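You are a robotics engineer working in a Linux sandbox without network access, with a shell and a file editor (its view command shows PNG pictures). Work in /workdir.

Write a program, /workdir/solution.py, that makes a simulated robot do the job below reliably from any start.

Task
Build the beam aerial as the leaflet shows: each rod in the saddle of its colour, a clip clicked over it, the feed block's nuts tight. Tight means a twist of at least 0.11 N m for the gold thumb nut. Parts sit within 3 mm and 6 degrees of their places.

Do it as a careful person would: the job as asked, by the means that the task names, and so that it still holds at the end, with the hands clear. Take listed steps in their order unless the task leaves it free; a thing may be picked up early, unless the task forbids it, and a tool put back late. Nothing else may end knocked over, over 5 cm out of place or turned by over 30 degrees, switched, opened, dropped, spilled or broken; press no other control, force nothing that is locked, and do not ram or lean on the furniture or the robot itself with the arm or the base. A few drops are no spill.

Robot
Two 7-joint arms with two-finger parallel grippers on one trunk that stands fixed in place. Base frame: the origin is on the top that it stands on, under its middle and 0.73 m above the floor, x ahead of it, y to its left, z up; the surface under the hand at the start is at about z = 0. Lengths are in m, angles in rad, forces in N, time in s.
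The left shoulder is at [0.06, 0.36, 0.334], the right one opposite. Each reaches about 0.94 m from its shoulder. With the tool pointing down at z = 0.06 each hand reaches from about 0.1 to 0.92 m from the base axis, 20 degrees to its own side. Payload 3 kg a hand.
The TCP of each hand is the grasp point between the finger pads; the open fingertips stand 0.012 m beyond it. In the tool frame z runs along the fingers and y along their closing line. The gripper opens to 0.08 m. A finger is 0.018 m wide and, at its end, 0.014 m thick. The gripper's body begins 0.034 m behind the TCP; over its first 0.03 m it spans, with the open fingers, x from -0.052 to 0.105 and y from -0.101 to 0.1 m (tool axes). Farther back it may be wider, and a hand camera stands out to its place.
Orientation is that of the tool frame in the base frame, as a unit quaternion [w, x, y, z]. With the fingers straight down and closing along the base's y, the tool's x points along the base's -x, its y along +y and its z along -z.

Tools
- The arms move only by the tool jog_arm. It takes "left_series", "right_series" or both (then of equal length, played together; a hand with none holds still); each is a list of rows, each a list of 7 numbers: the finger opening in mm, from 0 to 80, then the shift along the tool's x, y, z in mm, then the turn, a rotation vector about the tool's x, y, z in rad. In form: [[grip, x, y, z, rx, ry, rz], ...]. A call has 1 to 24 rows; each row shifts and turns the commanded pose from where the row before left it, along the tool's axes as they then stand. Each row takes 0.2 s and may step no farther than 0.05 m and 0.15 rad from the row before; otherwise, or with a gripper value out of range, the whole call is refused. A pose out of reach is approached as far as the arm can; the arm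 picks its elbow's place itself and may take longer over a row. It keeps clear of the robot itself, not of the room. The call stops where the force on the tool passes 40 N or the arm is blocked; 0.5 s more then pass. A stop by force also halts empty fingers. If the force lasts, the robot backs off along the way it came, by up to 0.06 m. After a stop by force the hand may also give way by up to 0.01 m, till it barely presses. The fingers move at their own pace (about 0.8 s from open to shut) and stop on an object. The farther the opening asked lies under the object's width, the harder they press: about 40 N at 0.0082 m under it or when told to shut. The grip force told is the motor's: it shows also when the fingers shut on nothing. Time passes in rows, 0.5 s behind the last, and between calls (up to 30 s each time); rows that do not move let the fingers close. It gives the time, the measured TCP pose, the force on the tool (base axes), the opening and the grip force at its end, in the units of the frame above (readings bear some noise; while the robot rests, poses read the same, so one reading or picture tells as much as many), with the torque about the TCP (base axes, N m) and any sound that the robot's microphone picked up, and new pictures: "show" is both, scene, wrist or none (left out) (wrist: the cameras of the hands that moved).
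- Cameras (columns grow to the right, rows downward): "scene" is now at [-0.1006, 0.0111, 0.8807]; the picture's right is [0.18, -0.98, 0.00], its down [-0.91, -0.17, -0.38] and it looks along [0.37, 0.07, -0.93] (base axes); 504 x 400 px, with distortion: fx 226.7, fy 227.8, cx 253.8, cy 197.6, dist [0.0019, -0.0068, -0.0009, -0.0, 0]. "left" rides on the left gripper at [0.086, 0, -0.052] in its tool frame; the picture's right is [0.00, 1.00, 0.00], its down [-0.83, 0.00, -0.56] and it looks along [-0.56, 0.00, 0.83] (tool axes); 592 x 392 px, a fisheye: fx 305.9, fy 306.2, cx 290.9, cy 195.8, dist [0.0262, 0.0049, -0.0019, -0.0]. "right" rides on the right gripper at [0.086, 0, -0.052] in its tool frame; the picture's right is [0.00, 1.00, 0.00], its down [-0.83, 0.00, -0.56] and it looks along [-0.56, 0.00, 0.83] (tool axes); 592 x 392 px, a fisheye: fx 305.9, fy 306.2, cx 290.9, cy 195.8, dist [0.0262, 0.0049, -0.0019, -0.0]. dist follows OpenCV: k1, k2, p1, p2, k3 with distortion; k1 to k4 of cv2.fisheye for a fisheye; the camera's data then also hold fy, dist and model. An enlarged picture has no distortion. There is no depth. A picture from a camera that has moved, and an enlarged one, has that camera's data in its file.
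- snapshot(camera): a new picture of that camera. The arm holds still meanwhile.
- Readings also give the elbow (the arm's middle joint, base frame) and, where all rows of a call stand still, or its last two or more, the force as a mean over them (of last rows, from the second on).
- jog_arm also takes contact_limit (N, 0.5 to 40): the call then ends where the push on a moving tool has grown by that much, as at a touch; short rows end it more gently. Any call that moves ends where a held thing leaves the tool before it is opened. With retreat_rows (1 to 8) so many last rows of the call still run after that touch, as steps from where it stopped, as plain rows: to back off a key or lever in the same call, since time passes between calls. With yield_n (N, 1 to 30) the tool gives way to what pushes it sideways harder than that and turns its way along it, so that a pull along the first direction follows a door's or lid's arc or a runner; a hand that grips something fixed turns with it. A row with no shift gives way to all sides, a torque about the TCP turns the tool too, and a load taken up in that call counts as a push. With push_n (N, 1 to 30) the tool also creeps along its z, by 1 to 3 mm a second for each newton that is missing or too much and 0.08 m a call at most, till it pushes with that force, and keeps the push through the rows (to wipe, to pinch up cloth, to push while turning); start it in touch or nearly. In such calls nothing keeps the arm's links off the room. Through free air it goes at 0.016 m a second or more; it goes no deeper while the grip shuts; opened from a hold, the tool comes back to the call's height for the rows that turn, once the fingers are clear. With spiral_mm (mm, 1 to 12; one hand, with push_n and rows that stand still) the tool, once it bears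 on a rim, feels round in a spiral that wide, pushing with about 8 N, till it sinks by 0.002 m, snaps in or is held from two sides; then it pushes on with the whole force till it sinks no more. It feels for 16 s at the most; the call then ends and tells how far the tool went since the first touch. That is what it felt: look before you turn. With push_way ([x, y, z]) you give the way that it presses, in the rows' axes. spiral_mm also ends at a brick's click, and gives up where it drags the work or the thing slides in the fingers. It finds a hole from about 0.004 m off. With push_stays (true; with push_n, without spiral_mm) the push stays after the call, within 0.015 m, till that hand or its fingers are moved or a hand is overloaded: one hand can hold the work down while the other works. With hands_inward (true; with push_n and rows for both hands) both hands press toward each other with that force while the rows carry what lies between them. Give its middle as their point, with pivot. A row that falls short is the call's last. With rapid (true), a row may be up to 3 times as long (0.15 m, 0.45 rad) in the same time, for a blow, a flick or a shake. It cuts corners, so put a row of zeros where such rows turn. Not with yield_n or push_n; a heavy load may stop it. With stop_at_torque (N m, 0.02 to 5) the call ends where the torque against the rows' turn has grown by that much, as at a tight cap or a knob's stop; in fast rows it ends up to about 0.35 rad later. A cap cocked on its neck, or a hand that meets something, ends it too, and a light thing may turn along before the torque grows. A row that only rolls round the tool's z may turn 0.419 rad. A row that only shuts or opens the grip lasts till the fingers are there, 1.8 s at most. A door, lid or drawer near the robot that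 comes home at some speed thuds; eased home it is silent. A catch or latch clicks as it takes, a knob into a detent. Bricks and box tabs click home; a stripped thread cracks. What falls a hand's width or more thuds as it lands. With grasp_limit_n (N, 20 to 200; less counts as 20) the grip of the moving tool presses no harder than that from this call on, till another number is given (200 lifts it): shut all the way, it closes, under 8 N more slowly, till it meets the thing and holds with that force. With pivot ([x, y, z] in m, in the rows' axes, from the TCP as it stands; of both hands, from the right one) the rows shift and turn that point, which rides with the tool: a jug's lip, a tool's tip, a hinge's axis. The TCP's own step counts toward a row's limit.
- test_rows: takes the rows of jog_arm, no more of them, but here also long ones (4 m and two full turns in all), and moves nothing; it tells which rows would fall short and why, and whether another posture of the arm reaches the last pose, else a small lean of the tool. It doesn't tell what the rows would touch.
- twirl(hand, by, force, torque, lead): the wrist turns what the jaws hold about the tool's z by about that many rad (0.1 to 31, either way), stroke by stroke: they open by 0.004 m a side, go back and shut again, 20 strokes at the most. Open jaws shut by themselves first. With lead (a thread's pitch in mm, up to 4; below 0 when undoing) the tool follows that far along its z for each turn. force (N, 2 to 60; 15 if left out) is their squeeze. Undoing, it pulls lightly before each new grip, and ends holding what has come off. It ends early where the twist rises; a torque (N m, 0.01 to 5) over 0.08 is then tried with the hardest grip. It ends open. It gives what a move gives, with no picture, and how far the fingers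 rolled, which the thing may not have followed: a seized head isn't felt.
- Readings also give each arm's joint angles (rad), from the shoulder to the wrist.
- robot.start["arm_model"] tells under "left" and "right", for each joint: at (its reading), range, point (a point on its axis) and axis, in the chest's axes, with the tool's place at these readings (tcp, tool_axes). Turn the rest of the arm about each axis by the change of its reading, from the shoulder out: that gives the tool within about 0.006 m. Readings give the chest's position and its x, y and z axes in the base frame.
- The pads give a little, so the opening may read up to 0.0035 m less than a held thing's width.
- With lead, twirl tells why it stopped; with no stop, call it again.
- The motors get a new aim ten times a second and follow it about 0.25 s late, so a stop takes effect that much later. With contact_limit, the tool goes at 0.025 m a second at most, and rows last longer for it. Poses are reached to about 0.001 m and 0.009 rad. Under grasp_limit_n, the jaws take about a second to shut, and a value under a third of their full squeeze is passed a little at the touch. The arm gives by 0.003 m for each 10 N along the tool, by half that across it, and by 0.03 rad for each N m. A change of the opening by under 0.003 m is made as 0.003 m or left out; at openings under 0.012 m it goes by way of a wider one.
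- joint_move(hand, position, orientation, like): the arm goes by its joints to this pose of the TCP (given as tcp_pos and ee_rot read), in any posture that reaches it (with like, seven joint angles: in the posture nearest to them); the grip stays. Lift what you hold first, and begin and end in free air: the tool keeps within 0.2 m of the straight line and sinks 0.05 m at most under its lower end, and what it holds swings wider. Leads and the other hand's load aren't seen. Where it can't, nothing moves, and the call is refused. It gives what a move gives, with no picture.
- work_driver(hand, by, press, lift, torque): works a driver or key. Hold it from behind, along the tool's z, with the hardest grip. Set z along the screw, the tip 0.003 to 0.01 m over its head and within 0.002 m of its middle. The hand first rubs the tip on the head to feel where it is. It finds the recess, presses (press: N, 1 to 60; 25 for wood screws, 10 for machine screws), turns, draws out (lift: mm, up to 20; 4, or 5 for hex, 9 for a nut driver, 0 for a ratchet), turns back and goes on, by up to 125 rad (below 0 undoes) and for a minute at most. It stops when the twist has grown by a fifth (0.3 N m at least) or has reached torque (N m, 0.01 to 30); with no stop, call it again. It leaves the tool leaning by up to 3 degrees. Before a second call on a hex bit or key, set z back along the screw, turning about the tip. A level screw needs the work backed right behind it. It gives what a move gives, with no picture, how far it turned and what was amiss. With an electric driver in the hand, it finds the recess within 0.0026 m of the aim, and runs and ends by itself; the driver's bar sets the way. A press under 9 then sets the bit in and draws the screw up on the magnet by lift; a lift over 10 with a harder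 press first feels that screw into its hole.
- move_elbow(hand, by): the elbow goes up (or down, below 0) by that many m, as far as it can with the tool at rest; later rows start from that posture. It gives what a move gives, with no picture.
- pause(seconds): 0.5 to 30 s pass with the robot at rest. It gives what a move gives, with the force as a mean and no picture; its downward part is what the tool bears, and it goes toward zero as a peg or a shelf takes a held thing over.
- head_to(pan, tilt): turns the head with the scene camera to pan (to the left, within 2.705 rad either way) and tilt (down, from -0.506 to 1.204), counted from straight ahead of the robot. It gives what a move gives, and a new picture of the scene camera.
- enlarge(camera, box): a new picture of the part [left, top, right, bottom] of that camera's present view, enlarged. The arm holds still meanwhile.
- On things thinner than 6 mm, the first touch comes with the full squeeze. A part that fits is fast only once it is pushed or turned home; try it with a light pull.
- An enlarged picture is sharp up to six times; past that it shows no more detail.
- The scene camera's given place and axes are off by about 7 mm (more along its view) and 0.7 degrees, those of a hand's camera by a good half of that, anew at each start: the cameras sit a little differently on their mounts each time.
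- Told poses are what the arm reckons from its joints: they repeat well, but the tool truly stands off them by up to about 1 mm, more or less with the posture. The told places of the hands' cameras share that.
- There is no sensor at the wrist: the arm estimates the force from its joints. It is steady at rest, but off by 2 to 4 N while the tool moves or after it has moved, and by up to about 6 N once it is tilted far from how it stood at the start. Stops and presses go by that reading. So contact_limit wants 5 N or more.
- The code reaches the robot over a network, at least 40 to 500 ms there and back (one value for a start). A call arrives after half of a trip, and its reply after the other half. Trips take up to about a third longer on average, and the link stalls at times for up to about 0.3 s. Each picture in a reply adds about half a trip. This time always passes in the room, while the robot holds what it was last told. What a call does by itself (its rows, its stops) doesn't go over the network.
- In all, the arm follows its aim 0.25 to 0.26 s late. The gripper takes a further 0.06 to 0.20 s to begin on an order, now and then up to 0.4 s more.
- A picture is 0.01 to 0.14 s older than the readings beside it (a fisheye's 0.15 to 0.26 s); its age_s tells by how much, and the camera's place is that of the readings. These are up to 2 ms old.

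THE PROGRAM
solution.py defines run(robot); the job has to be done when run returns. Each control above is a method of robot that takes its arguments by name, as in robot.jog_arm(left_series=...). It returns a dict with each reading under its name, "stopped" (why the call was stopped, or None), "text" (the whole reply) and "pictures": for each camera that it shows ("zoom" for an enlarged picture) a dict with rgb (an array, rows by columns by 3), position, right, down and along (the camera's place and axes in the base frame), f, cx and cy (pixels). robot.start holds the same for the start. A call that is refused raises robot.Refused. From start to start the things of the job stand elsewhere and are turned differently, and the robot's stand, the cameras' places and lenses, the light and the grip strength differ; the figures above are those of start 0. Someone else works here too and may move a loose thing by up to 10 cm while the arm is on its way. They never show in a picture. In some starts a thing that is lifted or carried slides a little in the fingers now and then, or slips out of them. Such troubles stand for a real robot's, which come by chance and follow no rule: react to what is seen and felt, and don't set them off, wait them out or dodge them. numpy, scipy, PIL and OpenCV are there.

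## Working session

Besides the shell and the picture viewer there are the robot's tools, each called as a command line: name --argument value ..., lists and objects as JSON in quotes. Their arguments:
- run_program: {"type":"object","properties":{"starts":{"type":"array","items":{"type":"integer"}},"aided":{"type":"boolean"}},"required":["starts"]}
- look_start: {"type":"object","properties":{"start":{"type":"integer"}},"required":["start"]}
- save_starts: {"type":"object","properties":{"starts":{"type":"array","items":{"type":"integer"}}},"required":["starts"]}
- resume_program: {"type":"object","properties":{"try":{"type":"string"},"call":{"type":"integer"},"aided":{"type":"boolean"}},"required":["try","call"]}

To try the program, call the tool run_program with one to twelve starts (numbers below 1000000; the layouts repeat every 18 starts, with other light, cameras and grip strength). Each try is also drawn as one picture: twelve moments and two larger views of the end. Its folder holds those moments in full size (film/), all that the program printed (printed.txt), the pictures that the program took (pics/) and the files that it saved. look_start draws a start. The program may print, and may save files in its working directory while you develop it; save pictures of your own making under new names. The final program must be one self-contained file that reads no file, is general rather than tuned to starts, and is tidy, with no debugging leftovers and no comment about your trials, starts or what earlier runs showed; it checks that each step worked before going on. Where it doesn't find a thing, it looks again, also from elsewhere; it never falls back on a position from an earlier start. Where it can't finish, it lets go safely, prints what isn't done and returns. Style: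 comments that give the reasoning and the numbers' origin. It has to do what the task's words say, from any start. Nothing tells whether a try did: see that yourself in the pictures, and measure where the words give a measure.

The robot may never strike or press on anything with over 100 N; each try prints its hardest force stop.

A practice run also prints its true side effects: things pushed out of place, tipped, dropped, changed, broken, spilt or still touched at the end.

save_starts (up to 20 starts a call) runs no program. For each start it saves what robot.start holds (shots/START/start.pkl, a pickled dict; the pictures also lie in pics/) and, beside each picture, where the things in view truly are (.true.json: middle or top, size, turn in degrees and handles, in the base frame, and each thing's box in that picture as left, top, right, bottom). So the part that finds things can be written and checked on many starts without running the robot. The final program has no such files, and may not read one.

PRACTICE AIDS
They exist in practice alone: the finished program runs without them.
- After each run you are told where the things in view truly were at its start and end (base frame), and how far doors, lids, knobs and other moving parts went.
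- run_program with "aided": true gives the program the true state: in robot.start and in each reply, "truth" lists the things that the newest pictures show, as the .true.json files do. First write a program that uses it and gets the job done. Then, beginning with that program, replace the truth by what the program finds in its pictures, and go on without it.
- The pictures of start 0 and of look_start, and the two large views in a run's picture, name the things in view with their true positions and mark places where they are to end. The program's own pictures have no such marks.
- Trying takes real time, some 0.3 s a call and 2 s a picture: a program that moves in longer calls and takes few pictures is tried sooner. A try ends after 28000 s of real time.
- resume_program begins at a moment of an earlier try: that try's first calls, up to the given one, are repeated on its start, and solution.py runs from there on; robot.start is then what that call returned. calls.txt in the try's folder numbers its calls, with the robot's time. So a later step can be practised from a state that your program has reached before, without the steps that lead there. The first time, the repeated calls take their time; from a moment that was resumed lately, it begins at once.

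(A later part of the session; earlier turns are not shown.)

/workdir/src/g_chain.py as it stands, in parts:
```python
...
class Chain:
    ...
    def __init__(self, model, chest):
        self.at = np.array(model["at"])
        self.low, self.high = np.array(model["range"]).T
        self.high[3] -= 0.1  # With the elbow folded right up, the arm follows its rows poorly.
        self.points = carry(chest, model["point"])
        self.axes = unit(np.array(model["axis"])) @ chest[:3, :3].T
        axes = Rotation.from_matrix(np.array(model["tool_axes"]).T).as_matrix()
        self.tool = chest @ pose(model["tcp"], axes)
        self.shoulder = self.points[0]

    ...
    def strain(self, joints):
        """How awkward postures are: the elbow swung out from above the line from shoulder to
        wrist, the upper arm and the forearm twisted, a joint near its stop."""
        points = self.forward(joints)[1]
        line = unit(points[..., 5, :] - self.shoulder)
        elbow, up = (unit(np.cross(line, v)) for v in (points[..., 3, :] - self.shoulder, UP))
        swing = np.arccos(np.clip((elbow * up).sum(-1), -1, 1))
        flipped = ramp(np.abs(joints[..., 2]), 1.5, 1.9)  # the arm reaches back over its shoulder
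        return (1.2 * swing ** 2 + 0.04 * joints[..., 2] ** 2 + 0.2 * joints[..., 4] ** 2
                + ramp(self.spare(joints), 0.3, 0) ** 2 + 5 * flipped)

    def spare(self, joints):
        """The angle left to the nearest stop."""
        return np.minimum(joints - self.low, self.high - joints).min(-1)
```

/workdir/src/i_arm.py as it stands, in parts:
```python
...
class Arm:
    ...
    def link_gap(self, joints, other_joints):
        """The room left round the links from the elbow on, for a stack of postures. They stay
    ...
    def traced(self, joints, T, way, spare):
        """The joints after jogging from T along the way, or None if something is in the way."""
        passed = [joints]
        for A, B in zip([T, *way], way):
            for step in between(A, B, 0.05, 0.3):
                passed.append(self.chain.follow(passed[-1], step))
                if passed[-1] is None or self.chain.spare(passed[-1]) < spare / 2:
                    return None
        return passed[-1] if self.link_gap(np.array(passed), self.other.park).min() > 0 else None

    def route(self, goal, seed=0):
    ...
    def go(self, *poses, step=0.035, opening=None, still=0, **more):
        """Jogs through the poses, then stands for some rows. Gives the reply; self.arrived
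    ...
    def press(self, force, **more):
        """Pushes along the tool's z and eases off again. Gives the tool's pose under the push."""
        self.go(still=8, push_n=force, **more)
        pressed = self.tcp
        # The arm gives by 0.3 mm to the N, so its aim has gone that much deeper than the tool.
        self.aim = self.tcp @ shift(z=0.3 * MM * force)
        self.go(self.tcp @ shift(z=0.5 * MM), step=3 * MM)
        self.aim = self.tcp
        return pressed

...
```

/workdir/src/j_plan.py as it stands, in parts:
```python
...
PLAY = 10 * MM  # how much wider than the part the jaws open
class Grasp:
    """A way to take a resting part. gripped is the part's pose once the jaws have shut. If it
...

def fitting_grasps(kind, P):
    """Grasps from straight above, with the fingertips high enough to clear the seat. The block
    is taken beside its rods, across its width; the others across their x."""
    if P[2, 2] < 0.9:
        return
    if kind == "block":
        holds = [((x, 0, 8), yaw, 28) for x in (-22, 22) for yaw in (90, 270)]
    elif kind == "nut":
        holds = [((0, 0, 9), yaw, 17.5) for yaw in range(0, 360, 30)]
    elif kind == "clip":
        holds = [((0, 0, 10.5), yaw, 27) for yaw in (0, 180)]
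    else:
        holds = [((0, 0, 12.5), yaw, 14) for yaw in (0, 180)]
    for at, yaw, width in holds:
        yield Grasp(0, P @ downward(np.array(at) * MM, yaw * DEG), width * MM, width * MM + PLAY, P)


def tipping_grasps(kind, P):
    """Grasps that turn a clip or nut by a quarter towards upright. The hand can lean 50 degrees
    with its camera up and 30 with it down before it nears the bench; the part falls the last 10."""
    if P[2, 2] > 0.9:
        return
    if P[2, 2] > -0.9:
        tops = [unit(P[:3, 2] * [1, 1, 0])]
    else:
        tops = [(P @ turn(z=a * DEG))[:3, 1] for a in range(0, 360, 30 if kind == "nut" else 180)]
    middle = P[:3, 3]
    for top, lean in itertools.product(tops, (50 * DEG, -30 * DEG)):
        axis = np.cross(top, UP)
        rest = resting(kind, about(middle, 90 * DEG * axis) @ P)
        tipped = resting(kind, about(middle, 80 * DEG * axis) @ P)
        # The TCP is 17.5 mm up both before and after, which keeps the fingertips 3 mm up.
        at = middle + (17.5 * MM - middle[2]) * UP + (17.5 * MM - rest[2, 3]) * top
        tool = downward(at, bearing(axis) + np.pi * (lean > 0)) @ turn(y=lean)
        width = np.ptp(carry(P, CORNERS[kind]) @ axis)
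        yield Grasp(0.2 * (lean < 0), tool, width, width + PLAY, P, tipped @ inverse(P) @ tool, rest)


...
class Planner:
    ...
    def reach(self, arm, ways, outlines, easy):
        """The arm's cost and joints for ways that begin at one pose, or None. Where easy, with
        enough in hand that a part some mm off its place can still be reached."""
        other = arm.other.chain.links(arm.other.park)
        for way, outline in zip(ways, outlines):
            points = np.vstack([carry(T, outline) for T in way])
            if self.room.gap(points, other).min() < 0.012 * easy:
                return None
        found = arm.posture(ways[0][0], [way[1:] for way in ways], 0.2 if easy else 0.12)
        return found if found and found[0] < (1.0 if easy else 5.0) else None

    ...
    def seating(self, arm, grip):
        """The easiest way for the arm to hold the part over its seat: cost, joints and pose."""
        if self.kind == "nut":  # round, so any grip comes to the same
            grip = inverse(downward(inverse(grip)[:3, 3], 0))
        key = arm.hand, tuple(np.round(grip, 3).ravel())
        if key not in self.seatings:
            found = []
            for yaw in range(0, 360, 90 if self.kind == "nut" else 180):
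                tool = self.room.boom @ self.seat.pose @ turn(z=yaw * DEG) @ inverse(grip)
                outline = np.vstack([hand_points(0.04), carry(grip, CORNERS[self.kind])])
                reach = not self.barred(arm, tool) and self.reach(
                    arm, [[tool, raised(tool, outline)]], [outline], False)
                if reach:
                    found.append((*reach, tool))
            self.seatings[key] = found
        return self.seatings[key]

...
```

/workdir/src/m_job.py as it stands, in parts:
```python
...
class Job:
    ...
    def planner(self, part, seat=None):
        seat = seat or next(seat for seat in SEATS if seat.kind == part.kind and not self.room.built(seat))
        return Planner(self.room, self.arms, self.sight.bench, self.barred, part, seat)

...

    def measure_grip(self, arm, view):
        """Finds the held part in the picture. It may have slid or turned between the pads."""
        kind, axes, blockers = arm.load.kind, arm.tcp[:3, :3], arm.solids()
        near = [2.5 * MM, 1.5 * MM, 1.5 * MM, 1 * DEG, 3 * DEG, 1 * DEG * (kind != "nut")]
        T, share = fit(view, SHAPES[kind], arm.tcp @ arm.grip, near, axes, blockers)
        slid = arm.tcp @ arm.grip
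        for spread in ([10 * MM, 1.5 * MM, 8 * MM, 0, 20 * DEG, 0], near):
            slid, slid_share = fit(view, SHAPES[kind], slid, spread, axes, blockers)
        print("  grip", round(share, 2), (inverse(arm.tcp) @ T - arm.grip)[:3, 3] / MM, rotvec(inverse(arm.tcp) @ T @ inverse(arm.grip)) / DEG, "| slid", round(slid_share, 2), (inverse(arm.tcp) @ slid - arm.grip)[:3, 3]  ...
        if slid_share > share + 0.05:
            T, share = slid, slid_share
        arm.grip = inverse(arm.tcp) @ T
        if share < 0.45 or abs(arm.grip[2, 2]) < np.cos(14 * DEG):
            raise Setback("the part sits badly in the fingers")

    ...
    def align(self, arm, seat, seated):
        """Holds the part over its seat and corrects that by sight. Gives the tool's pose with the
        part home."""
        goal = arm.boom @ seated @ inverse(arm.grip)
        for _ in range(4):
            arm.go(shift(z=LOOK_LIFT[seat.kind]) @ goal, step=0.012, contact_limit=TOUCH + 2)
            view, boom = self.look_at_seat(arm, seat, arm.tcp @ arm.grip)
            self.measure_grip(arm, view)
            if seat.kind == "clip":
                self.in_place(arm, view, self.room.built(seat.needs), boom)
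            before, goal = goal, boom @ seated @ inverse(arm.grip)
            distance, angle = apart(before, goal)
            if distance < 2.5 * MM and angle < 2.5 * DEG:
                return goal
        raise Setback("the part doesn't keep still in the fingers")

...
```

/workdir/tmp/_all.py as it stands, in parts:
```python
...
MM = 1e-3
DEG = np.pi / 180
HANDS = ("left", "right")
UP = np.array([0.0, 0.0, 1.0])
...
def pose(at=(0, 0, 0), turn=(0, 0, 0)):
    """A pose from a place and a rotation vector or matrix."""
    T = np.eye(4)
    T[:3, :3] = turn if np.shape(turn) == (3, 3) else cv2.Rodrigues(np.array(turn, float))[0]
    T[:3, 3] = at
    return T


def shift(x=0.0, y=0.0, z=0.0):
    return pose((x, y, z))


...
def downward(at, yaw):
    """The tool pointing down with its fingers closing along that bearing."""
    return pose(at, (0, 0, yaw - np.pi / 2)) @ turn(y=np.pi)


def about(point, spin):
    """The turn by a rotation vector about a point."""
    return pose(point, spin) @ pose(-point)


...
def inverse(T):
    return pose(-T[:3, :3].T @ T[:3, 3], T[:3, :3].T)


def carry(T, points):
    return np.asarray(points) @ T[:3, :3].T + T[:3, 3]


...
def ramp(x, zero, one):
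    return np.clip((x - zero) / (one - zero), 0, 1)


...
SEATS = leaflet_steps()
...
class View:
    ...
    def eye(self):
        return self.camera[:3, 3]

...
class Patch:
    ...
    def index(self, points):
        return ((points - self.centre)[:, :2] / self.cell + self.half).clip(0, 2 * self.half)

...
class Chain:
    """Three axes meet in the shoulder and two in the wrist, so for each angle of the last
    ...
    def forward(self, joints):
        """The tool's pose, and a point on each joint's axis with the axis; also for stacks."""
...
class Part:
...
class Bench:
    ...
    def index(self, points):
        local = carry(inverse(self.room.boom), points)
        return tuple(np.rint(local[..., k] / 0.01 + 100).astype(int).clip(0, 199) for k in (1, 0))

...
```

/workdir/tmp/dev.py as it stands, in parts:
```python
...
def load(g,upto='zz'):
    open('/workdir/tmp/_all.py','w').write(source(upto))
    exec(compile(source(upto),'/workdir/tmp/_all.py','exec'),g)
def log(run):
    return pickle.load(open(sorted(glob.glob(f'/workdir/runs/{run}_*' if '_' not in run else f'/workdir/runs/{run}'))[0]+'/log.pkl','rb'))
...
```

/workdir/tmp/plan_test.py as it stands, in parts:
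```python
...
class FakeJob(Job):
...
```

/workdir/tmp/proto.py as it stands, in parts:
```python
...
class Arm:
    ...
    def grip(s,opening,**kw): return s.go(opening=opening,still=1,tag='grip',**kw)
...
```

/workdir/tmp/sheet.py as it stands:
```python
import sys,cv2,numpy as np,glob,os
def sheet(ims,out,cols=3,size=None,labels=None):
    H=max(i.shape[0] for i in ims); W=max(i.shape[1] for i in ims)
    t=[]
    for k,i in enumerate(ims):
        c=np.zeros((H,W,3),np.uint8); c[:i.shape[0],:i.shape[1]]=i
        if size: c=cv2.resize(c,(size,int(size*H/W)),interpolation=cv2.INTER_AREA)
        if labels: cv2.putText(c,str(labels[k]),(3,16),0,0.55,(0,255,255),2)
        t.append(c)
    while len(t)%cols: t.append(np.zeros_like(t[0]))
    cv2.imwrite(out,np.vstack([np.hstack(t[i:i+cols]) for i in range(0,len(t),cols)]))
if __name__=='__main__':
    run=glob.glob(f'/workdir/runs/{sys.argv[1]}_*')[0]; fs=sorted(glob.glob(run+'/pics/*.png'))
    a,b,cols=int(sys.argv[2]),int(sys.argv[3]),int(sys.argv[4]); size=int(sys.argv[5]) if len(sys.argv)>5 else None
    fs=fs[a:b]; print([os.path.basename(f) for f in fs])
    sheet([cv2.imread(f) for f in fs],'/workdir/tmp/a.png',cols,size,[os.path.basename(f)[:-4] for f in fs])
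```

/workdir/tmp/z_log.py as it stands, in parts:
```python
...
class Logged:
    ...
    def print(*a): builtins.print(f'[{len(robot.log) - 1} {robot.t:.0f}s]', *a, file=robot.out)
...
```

```bash
cd /workdir; export OMP_NUM_THREADS=1 OPENBLAS_NUM_THREADS=1; cat > tmp/t28.py <<'E'
from dev import *
load(globals())
for run in sys.argv[1:]:
    L=log(run); st=L[0][2]; chest=pose(st["chest position"],np.array(st["chest axes"]).T); ch={h:Chain(st['arm_model'][h],chest) for h in HANDS}
    last=-9
    for k,(n,a,r) in enumerate(L):
        if isinstance(r,str) or n not in('jog_arm','joint_move'): continue
        h=a.get('hand') or ('left' if 'left_series' in a else 'right'); q=np.array(r[h+'_joint angles'])
        T,p,ax=ch[h].forward(q); J=np.vstack([np.cross(ax,T[:3,3]-p).T/0.3,ax.T]); sv=np.linalg.svd(J)[1][-1]
        if q[3]>2.72 and (n=='jog_arm'):
            print(run[-1],k,h[0],n[:3],T[:3,3].round(2),q.round(2),f'sv {sv:.2f}',np.round(r[h+'_force']),(r['stopped'] or '')[:40], 'short' if 'short' in r['text'] else '')
E
cd tmp; python3 t28.py 017_start0 017_start1 017_start2 017_start7 | cut -c1-170 > o1.txt; wc -l o1.txt; awk 'NR%3==0 || /N|short/' o1.txt | head -70
```

```text
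228 o1.txt
0 71 l jog [0.33 0.25 0.02] [-0.86  0.53  0.95  2.76  2.24  0.2  -0.62] sv 0.19 [1. 2. 0.]  
0 81 l jog [0.5  0.44 0.13] [-1.77  0.61  1.31  2.75 -0.14  0.04  1.73] sv 0.33 [0. 1. 1.]  
0 146 l jog [0.44 0.43 0.13] [-0.16 -0.06 -0.02  2.78 -0.01  0.42  0.99] sv 0.29 [-0.  1. -0.]  
0 152 l jog [0.38 0.13 0.09] [ 0.33  0.1   0.26  2.74 -0.09  0.3  -0.89] sv 0.21 [ 1. -1. -0.] stopped in row 6 (left hand): the force  
0 156 l jog [0.38 0.13 0.07] [ 0.36  0.19  0.22  2.73 -0.19  0.24 -0.82] sv 0.20 [0. 1. 2.] stopped in row 13 (left hand): the force 
0 160 l jog [0.38 0.13 0.13] [ 0.32 -0.03  0.3   2.75  0.01  0.42 -0.96] sv 0.28 [-0. -1.  0.]  
0 165 l jog [0.25 0.06 0.02] [ 1.    0.33  0.    2.82 -0.05  0.   -0.52] sv 0.20 [2. 1. 0.]  
0 169 l jog [0.38 0.18 0.1 ] [ 0.53  0.   -0.01  2.82 -0.    0.32 -1.05] sv 0.23 [-1.  0. -1.]  
0 176 l jog [0.38 0.18 0.13] [-0.02 -0.1   0.58  2.82  0.18  0.4  -1.16] sv 0.24 [-1.  1.  1.]  
0 193 l jog [0.38 0.13 0.13] [-0.3  -0.05  0.93  2.73  0.14  0.47 -2.33] sv 0.19 [-1.  1.  1.]  
0 199 l jog [0.32 0.35 0.03] [-0.64  0.21  0.56  2.9  -0.47  0.41  0.23] sv 0.19 [1. 0. 2.] stopped in row 3 (left hand): the force  
0 203 l jog [0.32 0.35 0.04] [-0.76  0.17  0.7   2.91 -0.4   0.45  0.18] sv 0.18 [-2. -1.  1.]  
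0 464 l jog [0.41 0.52 0.13] [-0.41 -0.04 -0.01  2.77  0.01  0.41  0.34] sv 0.28 [-0. -1.  0.]  
0 467 l jog [0.41 0.51 0.02] [-0.41  0.35  0.    2.72  0.03  0.07  0.32] sv 0.21 [ 1. -2.  1.]  
0 536 l jog [0.38 0.24 0.07] [ 0.39  0.07 -0.02  2.89  0.01  0.2  -2.78] sv 0.15 [-0. -2.  1.] stopped in row 10 (left hand): the force 
0 539 l jog [0.38 0.24 0.07] [ 0.39  0.07 -0.01  2.89  0.01  0.18 -2.78] sv 0.15 [-1. -2.  0.]  
0 647 l jog [0.23 0.12 0.13] [ 1.03 -0.2  -0.14  2.89  0.12  0.7  -2.82] sv 0.45 [-0. -1.  2.]  
0 650 l jog [0.23 0.12 0.02] [ 1.02  0.25 -0.03  2.84  0.47  0.31 -3.08] sv 0.23 [-1. -3.  2.]  
0 674 r jog [ 0.21 -0.16  0.08] [ 0.87 -0.04 -0.1   2.9   0.48  0.76 -2.88] sv 0.40 [-1. -1. -1.]  
0 678 r jog [ 0.21 -0.16  0.13] [ 0.82 -0.23 -0.08  2.92  0.37  0.91 -2.78] sv 0.48 [ 1.  0. -0.]  
0 681 r jog [ 0.21 -0.16  0.13] [ 0.8  -0.23 -0.06  2.92  0.38  0.91 -2.78] sv 0.48 [-1. -1. -1.]  
0 871 l jog [0.33 0.39 0.02] [-0.08  0.23 -0.01  2.88  0.03  0.35 -0.01] sv 0.29 [ 0. -2.  2.]  
0 882 l jog [0.48 0.42 0.13] [-1.84  0.59  1.37  2.76 -0.3   0.2  -1.16] sv 0.32 [ 1. -2.  3.]  
1 256 l jog [0.33 0.13 0.07] [ 0.69  0.12  0.01  2.85 -0.02  0.18 -0.85] sv 0.16 [-1.  1.  2.] stopped in row 13 (left hand): the force 
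1 260 l jog [0.33 0.13 0.13] [ 0.68 -0.12  0.02  2.87  0.    0.39 -0.86] sv 0.29 [2. 2. 1.]  
1 303 l jog [0.4  0.48 0.02] [-0.35  0.33  0.    2.78  0.    0.04 -0.49] sv 0.20 [-1.  1.  2.]  
1 322 l jog [0.4  0.48 0.03] [-0.36  0.27  0.01  2.79 -0.04  0.08 -0.46] sv 0.18 [0. 0. 0.]  
1 325 l jog [0.4  0.48 0.02] [-0.35  0.33  0.    2.78 -0.04  0.04 -0.46] sv 0.20 [ 0.  0. -0.]  
1 329 l jog [0.4  0.48 0.04] [-0.36  0.23  0.01  2.8  -0.04  0.11 -0.46] sv 0.17 [-0.  1.  2.]  
1 332 l jog [0.41 0.48 0.14] [-0.37 -0.12  0.04  2.84  0.01  0.42 -0.49] sv 0.30 [-0.  0.  0.]  
1 351 l jog [0.4  0.48 0.02] [-0.35  0.33 -0.    2.78 -0.05  0.04 -0.44] sv 0.20 [0. 2. 3.] stopped in row 2 (left hand): the force  
1 355 l jog [0.4  0.48 0.13] [-0.38 -0.09  0.04  2.84  0.02  0.4  -0.5 ] sv 0.28 [ 1. -1.  1.]  
1 358 l jog [0.41 0.48 0.02] [-0.36  0.33  0.02  2.77 -0.02  0.04 -0.48] sv 0.20 [1. 0. 2.]  
1 364 l jog [0.33 0.23 0.07] [ 2.16  0.38 -1.39  2.92  1.21  0.4  -0.39] sv 0.15 [-1.  2.  3.] stopped in row 9 (left hand): the force  
1 368 l jog [0.33 0.23 0.13] [ 2.61  0.61 -1.86  2.96  1.07  0.68 -0.28] sv 0.29 [ 0.  0. -0.]  
1 381 l jog [0.33 0.07 0.07] [ 0.74  0.16  0.07  2.72  0.04  0.28 -2.37] sv 0.23 [-0.  2.  1.]  
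1 402 l jog [0.32 0.41 0.13] [ 0.   -0.14 -0.14  2.81 -0.18  0.95 -3.27] sv 0.55 [-1. -1.  2.]  
1 405 l jog [0.31 0.42 0.02] [-0.09  0.26 -0.07  2.8  -0.24  0.56 -3.22] sv 0.41 [0. 1. 1.]  
1 415 l jog [0.41 0.44 0.04] [-0.31  0.22  0.06  2.82 -0.15  0.1  -3.38] sv 0.16 [-1. -1.  2.]  
1 418 l jog [0.41 0.44 0.13] [-0.45 -0.14  0.26  2.86  0.09  0.42 -3.55] sv 0.29 [-1.  0. -0.]  
1 458 r jog [ 0.33 -0.19  0.09] [-1.4   0.2   1.75  2.94 -0.8   0.29  1.12] sv 0.12 [-0. -1.  1.]  
1 462 r jog [ 0.33 -0.19  0.08] [-0.65  0.05  1.09  2.96 -0.45  0.14  0.88] sv 0.03 [ 0. -2.  1.]  
1 609 l jog [0.49 0.34 0.13] [ 1.3   0.12 -1.18  2.82  0.15 -0.04 -2.52] sv 0.06 [ 1.  1. -1.]  
2 211 r jog [ 0.45 -0.41  0.13] [-0.08 -0.05 -0.04  2.75 -0.    0.44 -3.32] sv 0.30 [1. 1. 1.]  
2 226 r jog [ 0.35 -0.41  0.02] [-0.9   0.34  0.7   2.89  0.76  0.06 -2.54] sv 0.17 [-0.  0.  1.]  
2 262 r jog [ 0.38 -0.16  0.09] [ 0.52  0.06  0.03  2.79 -0.01  0.29 -2.57] sv 0.21 [-1.  1.  2.]  
2 266 r jog [ 0.38 -0.16  0.09] [ 0.51  0.07  0.05  2.78  0.03  0.32 -2.62] sv 0.23 [1. 0. 1.]  
2 270 r jog [ 0.38 -0.16  0.12] [ 0.49 -0.02  0.06  2.78  0.04  0.42 -2.63] sv 0.29 [-0.  1.  0.]  
2 283 r jog [ 0.38 -0.23  0.08] [ 0.43  0.07 -0.04  2.89 -0.04  0.16  0.44] sv 0.13 [0. 2. 2.] stopped in row 8 (right hand): the force 
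2 287 r jog [ 0.38 -0.23  0.07] [ 0.43  0.08 -0.04  2.9  -0.03  0.13  0.42] sv 0.12 [0. 1. 1.] stopped in row 9 (right hand): the force 
2 291 r jog [ 0.38 -0.23  0.13] [ 0.43 -0.15 -0.03  2.92 -0.04  0.34  0.42] sv 0.26 [1. 1. 2.]  
2 305 r jog [ 0.38 -0.29  0.07] [-1.03  0.14  1.09  2.89 -0.54  0.25 -2.55] sv 0.08 [2. 1. 1.]  
2 372 r jog [ 0.16 -0.15  0.13] [ 0.63 -0.12  0.09  2.89  0.72  1.13  0.3 ] sv 0.51 [0. 1. 0.]  
2 375 r jog [ 0.14 -0.15  0.02] [0.65 0.35 0.16 2.8  0.94 0.82 0.03] sv 0.41 [2. 2. 1.]  
2 433 r jog [ 0.38 -0.16  0.07] [ 0.52  0.13  0.03  2.78 -0.02  0.23  0.58] sv 0.19 [-1. -0.  2.] stopped in row 10 (right hand): the forc 
2 436 r jog [ 0.38 -0.16  0.07] [ 0.52  0.13  0.03  2.78 -0.02  0.22  0.58] sv 0.19 [-0.  0.  2.]  
2 478 r jog [ 0.38 -0.23  0.1 ] [ 0.36 -0.02  0.03  2.89 -0.    0.27  0.4 ] sv 0.20 [1. 0. 3.]  
2 482 r jog [ 0.38 -0.23  0.07] [ 0.36  0.08  0.03  2.88 -0.04  0.18  0.43] sv 0.15 [-0.  0.  5.]  
2 485 r jog [ 0.38 -0.23  0.13] [ 0.35 -0.17  0.05  2.9   0.01  0.4   0.39] sv 0.30 [-0. -0.  0.]  
2 502 r jog [ 0.38 -0.23  0.07] [ 0.36  0.08  0.03  2.88 -0.03  0.18  0.42] sv 0.15 [-7. -2. 23.]  
2 505 r jog [ 0.38 -0.23  0.12] [ 0.36 -0.1   0.04  2.9   0.    0.35  0.39] sv 0.25 [0. 0. 2.]  
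2 633 r jog [ 0.34 -0.56  0.04] [-0.62  0.23  0.    2.85 -0.04  0.06  1.52] sv 0.15 [0. 0. 0.]  
2 636 r jog [ 0.34 -0.56  0.13] [-0.62 -0.16  0.01  2.9   0.    0.4   1.48] sv 0.29 [1. 0. 1.]  
7 76 r jog [ 0.27 -0.39  0.02] [-0.05  0.25 -0.16  2.88  0.58  0.63 -0.04] sv 0.34 [ 2. -2.  1.]  
7 91 r jog [ 0.13 -0.02  0.13] [ 0.54 -0.1   0.79  2.73  0.41  0.77  0.4 ] sv 0.32 [ 2.  1. -1.]  
7 116 r jog [ 0.39 -0.26  0.13] [-0.74 -0.4   1.27  2.9   1.07  0.44  0.55] sv 0.25 [ 0. -1. -1.]  
7 164 r jog [ 0.42 -0.47  0.02] [-0.21  0.34 -0.04  2.73  0.2   0.07 -1.28] sv 0.20 [ 1.  1. -0.]  
7 168 r jog [ 0.36 -0.1   0.09] [ 0.55  0.09  0.16  2.74 -0.05  0.31 -0.03] sv 0.22 [1. 1. 1.]  
7 172 r jog [ 0.36 -0.1   0.12] [ 0.53 -0.    0.18  2.77  0.01  0.35 -0.09] sv 0.24 [ 0.  1. -1.]  
7 344 r jog [ 0.28 -0.26  0.13] [ 0.32 -0.23  0.26  2.91 -0.19  0.94 -3.43] sv 0.46 [ 2.  1. -0.]  
```

```bash
cd /workdir; export OMP_NUM_THREADS=1 OPENBLAS_NUM_THREADS=1; cat > tmp/ed.py <<'E'
def edit(p,*pairs):
    p='/workdir/src/'+p if '/' not in p else p
    s=open(p).read()
    for a,b in pairs:
        assert s.count(a)==1,(p,a,s.count(a))
        s=s.replace(a,b)
    open(p,'w').write(s)
def span(p,first,last,text):
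    """Replaces from first up to (not including) last."""
    p='/workdir/src/'+p; s=open(p).read(); assert s.count(first)==1,(first,s.count(first))
    a=s.index(first); b=len(s) if last is None else s.index(last,a+1)
    open(p,'w').write(s[:a]+text+s[b:])
E
cd tmp; python3 - <<'E'
from ed import *
edit('g_chain.py',('''        self.high[3] -= 0.1  # With the elbow folded right up, the arm follows its rows poorly.
''','''        self.high[3] -= 0.03  # joint_move doesn't fold the elbow quite to its stop.
'''),
('''        wrist, the upper arm and the forearm twisted, a joint near its stop."""''','''        wrist, the upper arm and the forearm twisted, a joint near its stop, little agility."""'''),
('''                + ramp(self.spare(joints), 0.3, 0) ** 2 + 5 * flipped)
''','''                + ramp(self.spare(joints), 0.3, 0) ** 2 + ramp(self.agility(joints), 0.2, 0.08) ** 2
                + 5 * flipped)

    def agility(self, joints):
        """The tool's least motion for a unit of the joints', with 0.3 m counted as a rad. Under
        0.1 the arm follows its rows poorly and misreads the force."""
        tool, points, axes = self.forward(joints)
        moves = np.concatenate([np.cross(axes, tool[..., None, :3, 3] - points) / 0.3, axes], -1)
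        return np.linalg.svd(moves, compute_uv=False)[..., -1]
'''))
edit('i_arm.py',('''        return passed[-1] if self.link_gap(np.array(passed), self.other.park).min() > 0 else None
''','''        passed = np.array(passed)
        clear = self.link_gap(passed, self.other.park).min() > 0
        return passed[-1] if clear and (not way or self.chain.agility(passed).min() > 0.11) else None
'''),
('''        """Pushes along the tool's z and eases off again. Gives the tool's pose under the push."""
        self.go(still=8, push_n=force, **more)
        pressed = self.tcp
''','''        """Pushes straight down and eases off again. Gives the tool's pose under the push."""
        self.go(still=8, push_n=force, push_way=(-self.aim[2, :3]).tolist(), **more)
        pressed = self.tcp
'''),
('''        self.aim = self.tcp @ shift(z=0.3 * MM * force)
        self.go(self.tcp @ shift(z=0.5 * MM), step=3 * MM)
''','''        self.aim = shift(z=-0.3 * MM * force) @ pressed
        self.go(shift(z=-0.5 * MM) @ pressed, step=3 * MM)
'''))
span('j_plan.py','def fitting_grasps','def tipping_grasps','''def fitting_grasps(kind, P):
    """Grasps from above, with the fingertips high enough to clear the seat. The block is taken
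    beside its rods, across its width; the others across their x. A slight lean keeps the wrist
    off the shoulder where a saddle stands close before it."""
    if P[2, 2] < 0.9:
        return
    if kind == "block":
        places = [((x, 0, 8), yaw, 0, 28) for x in (-22, 22) for yaw in (90, 270)]
    elif kind == "nut":
        places = [((0, 0, 9), yaw, 0, 17.5) for yaw in range(0, 360, 30)]
    else:
        height, width = (10.5, 27) if kind == "clip" else (12.5, 14)
        places = [((0, 0, height), yaw, lean, width) for lean in (0, 14, -14) for yaw in (0, 180)]
    for at, yaw, lean, width in places:
        # It leans about a line 8 mm beyond the TCP, where the pads bear.
        tool = downward(np.array(at) * MM, yaw * DEG) @ about(8 * MM * UP, (0, lean * DEG, 0))
        tool = shift(z=abs(lean) / 10 * MM) @ tool
        yield Grasp(abs(lean) / 20, P @ tool, width * MM, width * MM + PLAY, P)


''')
edit('j_plan.py',('''                if reach:
                    found.append((*reach, tool))''','''                if reach and reach[0] < 1.5:
                    found.append((*reach, tool))'''),
("found[0] < (1.0 if easy else 5.0)","found[0] < (1.0 if easy else 3.0)"))
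edit('m_job.py',('''    def measure_grip(self, arm, view):''','''    def measure_grip(self, arm, view, planned):'''),
("abs(arm.grip[2, 2]) < np.cos(14 * DEG)","arm.grip[:3, 2] @ planned[:3, 2] < np.cos(14 * DEG)"),
("self.measure_grip(arm, view)\n","self.measure_grip(arm, view, planned)\n"),
("        goal = arm.boom @ seated @ inverse(arm.grip)\n        for _ in range(4):","        goal, planned = arm.boom @ seated @ inverse(arm.grip), arm.grip\n        for _ in range(4):"))
E
cat > t27.py <<'E'
from plan_test import *
for n in range(18):
    job=FakeJob(n); room=job.room; o=[]
    for seat in [SEATS[k] for k in (0,1,2,3,7,8)]:
        gs=list(fitting_grasps(seat.kind,np.eye(4))); gs=gs[::2] if len(gs)==6 else gs[:1]; c=[]
        pl=job.planner(Part(seat.kind,np.eye(4)),seat)
        for a in job.arms:
            c.append(','.join(f'{min(x[0] for x in f):.1f}' if (f:=pl.seating(a,g.grip)) else '-' for g in gs))
        o.append(f"{seat.name.replace('clip on the ','c')[:4]} {c[0]}|{c[1]}")
    print(n,carry(room.boom,(0.201,0,0))[:2].round(2),' '.join(o))
E
python3 t27.py
```

```text
0 [ 0.38 -0.19] feed 0.2|0.0 thum 0.2|0.0 thum 0.0|0.0 red  0.6,0.0,0.0|0.0,0.0,0.0 blue 0.0,0.0,0.0|0.0,0.0,0.0 purp 0.0,0.0,0.0|0.3,0.0,0.0
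1 [ 0.33 -0.19] feed 0.5|0.0 thum 0.8|0.0 thum 0.4|0.0 red  -,0.6,0.6|0.0,0.0,0.0 blue 0.0,0.0,0.0|0.3,0.0,0.0 purp 0.0,0.0,0.0|0.9,0.2,0.2
2 [ 0.38 -0.29] feed 0.0|0.0 thum 0.0|0.0 thum 0.0|0.0 red  0.0,0.0,0.0|0.0,0.0,0.0 blue 0.0,0.0,0.0|0.5,0.0,0.0 purp 0.0,0.0,0.0|0.8,0.1,0.1
3 [ 0.38 -0.39] feed 0.0|0.0 thum 0.0|0.0 thum 0.0|0.0 red  0.0,0.0,0.0|0.0,0.0,0.0 blue 0.0,0.0,0.0|0.8,0.1,0.1 purp -,-,-|0.8,0.1,0.1
4 [ 0.38 -0.19] feed 0.2|0.0 thum 0.1|0.0 thum 0.0|0.0 red  0.6,0.0,0.0|0.0,0.0,0.0 blue 0.0,0.0,0.0|0.0,0.0,0.0 purp 0.0,0.0,0.0|0.3,0.0,0.0
5 [ 0.38 -0.29] feed 0.0|0.0 thum 0.0|0.0 thum 0.0|0.0 red  0.0,0.0,0.0|0.0,0.0,0.0 blue 0.0,0.0,0.0|0.5,0.0,0.0 purp 0.0,0.0,0.0|0.8,0.1,0.1
6 [ 0.33 -0.24] feed 0.3|0.0 thum 0.3|0.0 thum 0.0|0.0 red  0.8,0.1,0.1|0.0,0.0,0.0 blue 0.0,0.0,0.0|0.8,0.1,0.1 purp 0.0,0.0,0.0|-,0.6,0.6
7 [ 0.55 -0.29] feed 0.0|0.0 thum 0.0|0.0 thum 0.0|0.0 red  0.0,0.0,0.1|0.0,0.0,0.0 blue 0.0,0.0,0.0|0.0,0.0,0.0 purp -,-,-|0.0,0.0,0.0
8 [ 0.38 -0.34] feed 0.0|0.0 thum 0.0|0.0 thum 0.0|0.0 red  0.0,0.0,0.0|0.0,0.0,0.0 blue 0.0,0.0,0.0|0.7,0.1,0.1 purp 0.1,0.3,0.3|0.9,0.1,0.1
9 [ 0.38 -0.19] feed 0.2|0.0 thum 0.2|0.0 thum 0.0|0.0 red  0.6,0.0,0.0|0.0,0.0,0.0 blue 0.0,0.0,0.0|0.0,0.0,0.0 purp 0.0,0.0,0.0|0.3,0.0,0.0
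10 [ 0.38 -0.24] feed 0.0|0.0 thum 0.0|0.0 thum 0.0|0.0 red  0.2,0.0,0.0|0.0,0.0,0.0 blue 0.0,0.0,0.0|0.2,0.0,0.0 purp 0.0,0.0,0.0|0.6,0.0,0.0
11 [ 0.38 -0.39] feed 0.0|0.0 thum 0.0|0.0 thum 0.0|0.0 red  0.0,0.0,0.0|0.0,0.0,0.0 blue 0.0,0.0,0.0|0.8,0.1,0.1 purp -,-,-|0.8,0.1,0.1
12 [ 0.33 -0.24] feed 0.4|0.0 thum 0.3|0.0 thum 0.0|0.0 red  0.8,0.2,0.2|0.0,0.0,0.0 blue 0.0,0.0,0.0|0.7,0.1,0.1 purp 0.0,0.0,0.0|-,0.6,0.6
13 [ 0.2  -0.05] feed 0.0|0.0 thum 0.0|0.0 thum 0.0|0.0 red  0.0,0.0,0.1|0.0,0.0,0.0 blue 0.0,0.0,0.0|0.0,0.0,0.1 purp 0.0,0.0,0.0|0.7,0.2,0.6
14 [ 0.38 -0.29] feed 0.0|0.0 thum 0.0|0.0 thum 0.0|0.0 red  0.0,0.0,0.0|0.0,0.0,0.0 blue 0.0,0.0,0.0|0.5,0.0,0.0 purp 0.0,0.0,0.0|0.8,0.1,0.1
15 [ 0.38 -0.39] feed 0.0|0.0 thum 0.0|0.0 thum 0.0|0.0 red  0.0,0.0,0.0|0.0,0.0,0.0 blue 0.0,0.0,0.0|0.8,0.1,0.1 purp -,-,-|0.8,0.1,0.1
16 [ 0.33 -0.29] feed 0.0|0.0 thum 0.0|0.0 thum 0.0|0.0 red  0.5,0.0,0.0|0.0,0.0,0.0 blue 0.0,0.0,0.0|-,0.3,0.3 purp 0.3,0.0,0.0|1.4,0.8,0.8
17 [ 0.38 -0.29] feed 0.0|0.0 thum 0.0|0.0 thum 0.0|0.0 red  0.0,0.0,0.0|0.0,0.0,0.0 blue 0.0,0.0,0.0|0.5,0.0,0.0 purp 0.0,0.0,0.0|0.8,0.1,0.1
```

```bash
cd /workdir; export OMP_NUM_THREADS=1 OPENBLAS_NUM_THREADS=1; sed -i 's|yield Grasp(abs(lean) / 20, P @ tool|yield Grasp(abs(lean) / 35, P @ tool|' src/j_plan.py; (timeout 570 python3 tmp/plan_test.py 1 6 7 8 0 2 3 4 5 > tmp/o1.txt 2>&1 & timeout 570 python3 tmp/plan_test.py 11 13 14 15 16 17 9 10 12 > tmp/o2.txt 2>&1; wait); cat tmp/o1.txt tmp/o2.txt | cut -c1-380
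```

```text
1 {'moves': 27, 'vias': 29, 'fail': 0, 'travel': 252, 'cpu': 65} purR>1.5/l-28/k12 cliR>1.2/l18/k12/s25 redL+1.8/l14 oraL+0.8/l-14 yelL+0.8/l14 greL+2.2/l14 purL+0.7/l14 cliR>0.4/l18/k12 cliR>0.8/l-15/k12 cliL>1.5/l18/k12 cliR>0.8/l-15 cliR+0.9/l14
6 {'moves': 33, 'vias': 36, 'fail': 0, 'travel': 300, 'cpu': 118} cliR>0.7 cliL>1.1 bloR>3.3/l18/r-5/k24/s120 nutR>0.1 yelL>1.1 greL>0.4 greL+0.3/l14 bluL>0.8/l18/s50 purR>1.2/l18/k12 purR+1.1/l14 cliL+0.4/l-14 cliR>0.8/l-15 cliR>0.6/l-15/r5 cliR>0.4/k12 cliR+0.7/l14 cliR>0.9/l-15/k12 cliR+1.4/l14
7 {'moves': 30, 'vias': 11, 'fail': 0, 'travel': 248, 'cpu': 79} greR>6.5/l48/r-5/k36 purR>0.5/l18/k12 cliR>0.6/r9 cliR>0.4/l-15/r-5 cliR>0.7 bloL+0.8/s25 yelR+0.1/s25 bluR>1.5/l34/r-5 cliL>0.6 cliR>0.2 cliL>0.7/r5
8 {'moves': 32, 'vias': 20, 'fail': 0, 'travel': 266, 'cpu': 61} cliR>0.2 cliR>2.4/l34/r-5/k24 bloR>0.4/l18/r5/s80 nutR>1.6/l48 oraR+2.2/l-14 yelR>0.9/r9/k12 greR>0.6/l-15 bluR>0.9/l34 bluR+0.8/l14 cliL>1.0/l-15/k12 cliL>0.5/l-28 cliL>2.3/l-28/r9/k24 cliL>0.4/r-5
0 {'moves': 29, 'vias': 23, 'fail': 0, 'travel': 218, 'cpu': 84} purL>3.1/l34/r-9 cliL>3.0/l46/r13/s25 nutL>0.4/l-15 redR+1.3/l14 oraL>0.9/k12 yelL>1.0/l-15/k12 cliL+0.8/l14 cliL>0.8/l18 cliL>0.4/r-5 cliL>0.4/l18
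2 {'moves': 29, 'vias': 22, 'fail': 0, 'travel': 254, 'cpu': 56} bluL>1.1/l-15/r9/k12/s25 cliL>0.5/l18/k12 bloL>0.5/s25 redR+0.8/l14 yelR>0.7/l18/r-5 purR+1.3/l14/s25 cliL>0.8/r5 cliL>1.6/l18/r-9/k12 cliR>2.4/l47/r9 cliR+0.7/l14 cliL>1.6/l-28
3 {'moves': 29, 'vias': 17, 'fail': 0, 'travel': 232, 'cpu': 45} cliL>1.3/l18/r5/k12/s25 cliL>0.1 bloL+0.3/s25 nutL>1.1/l-15/r5 redL>0.7/r9 oraR>0.8/l18/r5 yelR+0.8/l14 bluL>0.6/k12 purR+1.3/l14 cliR+0.6/l14 cliL>1.2/l-15 cliL>0.6/s25 cliR+1.3/l14
4 {'moves': 28, 'vias': 16, 'fail': 0, 'travel': 236, 'cpu': 35} purR>0.8/l-15/r-5 cliR>1.2/l18/r5/k12/s25 redL+0.6/l14 bluL+2.1/l-14 purL+0.6/l14 cliR>0.4/l18 cliR>0.3 cliL>0.3/l18 cliL>0.3/r5 cliL>0.8/l18
11 {'moves': 29, 'vias': 13, 'fail': 0, 'travel': 238, 'cpu': 62} cliL>0.1 cliL>0.5/l18/r-5/s25 cliL>0.6 cliL>0.6/l-15/r5/k12 redL>1.1/l18/k12 yelR>0.9/l34 bluR>2.0/l34/r9/k12 bluR+0.6/l14 purR>0.6/l18/s25 purR+0.3/l14 cliR+0.3/l-14 cliR+1.4/l-14
13 {'moves': 30, 'vias': 15, 'fail': 2, 'travel': 234, 'cpu': 66} purR>0.1 cliR>0.3 cliR>0.6/r5/s25 cliL>0.8 nutR>0.7/l-15 oraL>0.6/l-15 NOROUTE bluR>1.4/l18 bluR+0.8/l14 purR+1.0/l14 cliL>1.2/l34/k12/s25 TRACE cliL>1.7/r5
14 {'moves': 29, 'vias': 17, 'fail': 0, 'travel': 231, 'cpu': 41} bluL>0.3 cliL>0.8/l-15 cliL>0.5 redR>0.5/l18/k12 oraR>0.9/l34 greL+1.6/l14 purR>1.1 purR+0.6/l-14 cliL>0.2/l18 cliR>1.2/l18 cliR+0.7/l14
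15 {'moves': 30, 'vias': 18, 'fail': 0, 'travel': 243, 'cpu': 53} cliL>0.7 cliL>0.4 cliL>2.4/l34/k12 oraR>1.4/l34 yelR>1.1/l18/r-9/k12 yelR+0.2/l14 greL+1.4/l14 bluR+1.2/l14 purR>0.4/r5 purR+0.4/l-14 cliR>1.1/l18 cliR+0.7/l-14 cliR>0.8/r-5 cliR+0.7/l14 cliR>0.8/l-15 cliR+0.7/l14
16 {'moves': 30, 'vias': 22, 'fail': 0, 'travel': 281, 'cpu': 63} greL>0.3/l-15 bloL>0.9/l34/s80 nutL>0.3/l-15 redL+0.6/l14 oraR>2.0/l34/r-5 bluR+1.4/l14/s25 cliL>1.5/l34/s25 cliR>0.9/k12 cliL>1.8/l-28/r-5/k12 cliR+0.7/l14 cliR>0.2 cliR+1.0/l14 cliR>0.5 cliR+1.7/l14
17 {'moves': 6, 'vias': 3, 'fail': 0, 'travel': 44, 'cpu': 74} cliR>0.3/k12 oraR>0.5/r9 FAIL red rod [array([ 0.419, -0.044])]
9 {'moves': 30, 'vias': 19, 'fail': 0, 'travel': 240, 'cpu': 36} bluR>0.5/l-15/s25 cliR>0.6 cliR>0.2 bloR>0.2/l-15 nutL>0.4/l18/r-5/s25 redL>0.9/l18 redL+0.6/l14 oraR+3.0/l14 greR+0.7/l-14/s25 purL+1.4/l14 cliL+0.6/l-14 cliR>0.2/l18 cliR>0.7 cliR>0.1
10 {'moves': 29, 'vias': 16, 'fail': 0, 'travel': 243, 'cpu': 44} redL>0.3/r5 cliL^1.0/s25 bloL>1.8/l18/r-9/k12/s120 nutR>1.3/l34/s25 yelL>0.8/l18 bluR>0.9/l34 cliR^0.6/s25 cliR>0.8 cliL>1.3/l-15/r5 cliL>0.2/l-15
12 {'moves': 29, 'vias': 25, 'fail': 1, 'travel': 267, 'cpu': 49} yelL>0.8/r-9 purL>1.0/l-15/s25 cliL>0.9/l-15/r5 cliL>0.1 cliL>0.8/l18/k12 TRACE oraR>1.9/l-15/k12 greL+0.7/l14 bluL+0.6/l-14 cliL+1.0/l-14 cliL>0.6/r5 cliL>0.2
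```

```bash
cd /workdir; ls; ls src tmp; wc -l src/*.py; cat tmp/mk.sh; cat tmp/z_log.py
```

```text
pics
runs
shots
solution.py
src
start0
tmp
src:
a_head.py
b_shapes.py
c_view.py
d_fit.py
e_match.py
g_chain.py
h_room.py
i_arm.py
j_plan.py
k_sight.py
m_job.py

tmp:
_all.py
a.png
b.png
ba.py
base.py
cal0.pkl
cal1.pkl
dbg.py
det.py
dev.py
draw.py
e1.py
e2.py
e3.py
e4.py
e5.py
ed.py
f.sh
layouts.pkl
layouts.py
m0.png
m1.png
m2.png
mk.sh
mk_layouts.py
mont.py
o.sh
o1.txt
o2.txt
p1.txt
p2.txt
pics.py
plan_test.py
proto.py
s1.py
sheet.py
showlog.py
solution_017.py
st
states.py
t1.py
t10.py
t11.py
t12.py
t13.py
t14.py
t15.py
t16.py
t17.py
t18.py
t2.py
t20.py
t21.py
t22.py
t23.py
t24.py
t25.py
t26.py
t27.py
t28.py
t3.py
t4.py
t5.py
t6.py
t7.py
t8.py
t9.py
top.txt
tri.py
truth.txt
v.png
vis.py
z_exp.py
z_log.py
    76 src/a_head.py
   188 src/b_shapes.py
   101 src/c_view.py
   122 src/d_fit.py
   228 src/e_match.py
   143 src/g_chain.py
   124 src/h_room.py
   277 src/i_arm.py
   320 src/j_plan.py
   391 src/k_sight.py
   389 src/m_job.py
  2359 total
#!/bin/sh
# usage: mk.sh extra files...  -> solution.py
cd /workdir; cat src/*.py "$@" > solution.py; python3 -c "import ast;ast.parse(open('solution.py').read())" && wc -l solution.py


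import pickle, sys, time, traceback
np.set_printoptions(precision=4, suppress=True, linewidth=200)
class Logged:
    def __init__(s, robot):
        s._r, s.start, s.Refused, s.log, s.t = robot, robot.start, robot.Refused, [], 0
        s.out = open('out.txt', 'w')
        s.log.append(('start', {}, s._strip(robot.start)))
    def _strip(s, r):
        r = dict(r)
        if 'pictures' in r: r['pictures'] = {c: {k: v for k, v in p.items() if k != 'rgb'} for c, p in r['pictures'].items()}
        return r
    def save(s): pickle.dump(s.log, open('log.pkl', 'wb')); s.out.flush()
    def __getattr__(s, name):
        def call(**kw):
            try: r = getattr(s._r, name)(**kw)
            except s.Refused as e:
                s.log.append((name, kw, 'REFUSED ' + str(e))); print('   REFUSED', name, str(e)[:150]); raise
            s.t = r.get('t', s.t); s.log.append((name, kw, s._strip(r)))
            extra = [l for l in r['text'].split('\n') if not l.startswith(('left', 'right', 't:', 'chest', 'head'))]
            if extra and name != 'enlarge': print('   .', name, ' | '.join(extra)[:260])
            return r
        return call
_run = run
def run(robot):
    global print
    robot = Logged(robot)
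    import builtins
    def print(*a): builtins.print(f'[{len(robot.log) - 1} {robot.t:.0f}s]', *a, file=robot.out)
    try: _run(robot)
    except Exception:
        print(traceback.format_exc()); builtins.print(traceback.format_exc()[-300:])
    finally: robot.save()
```

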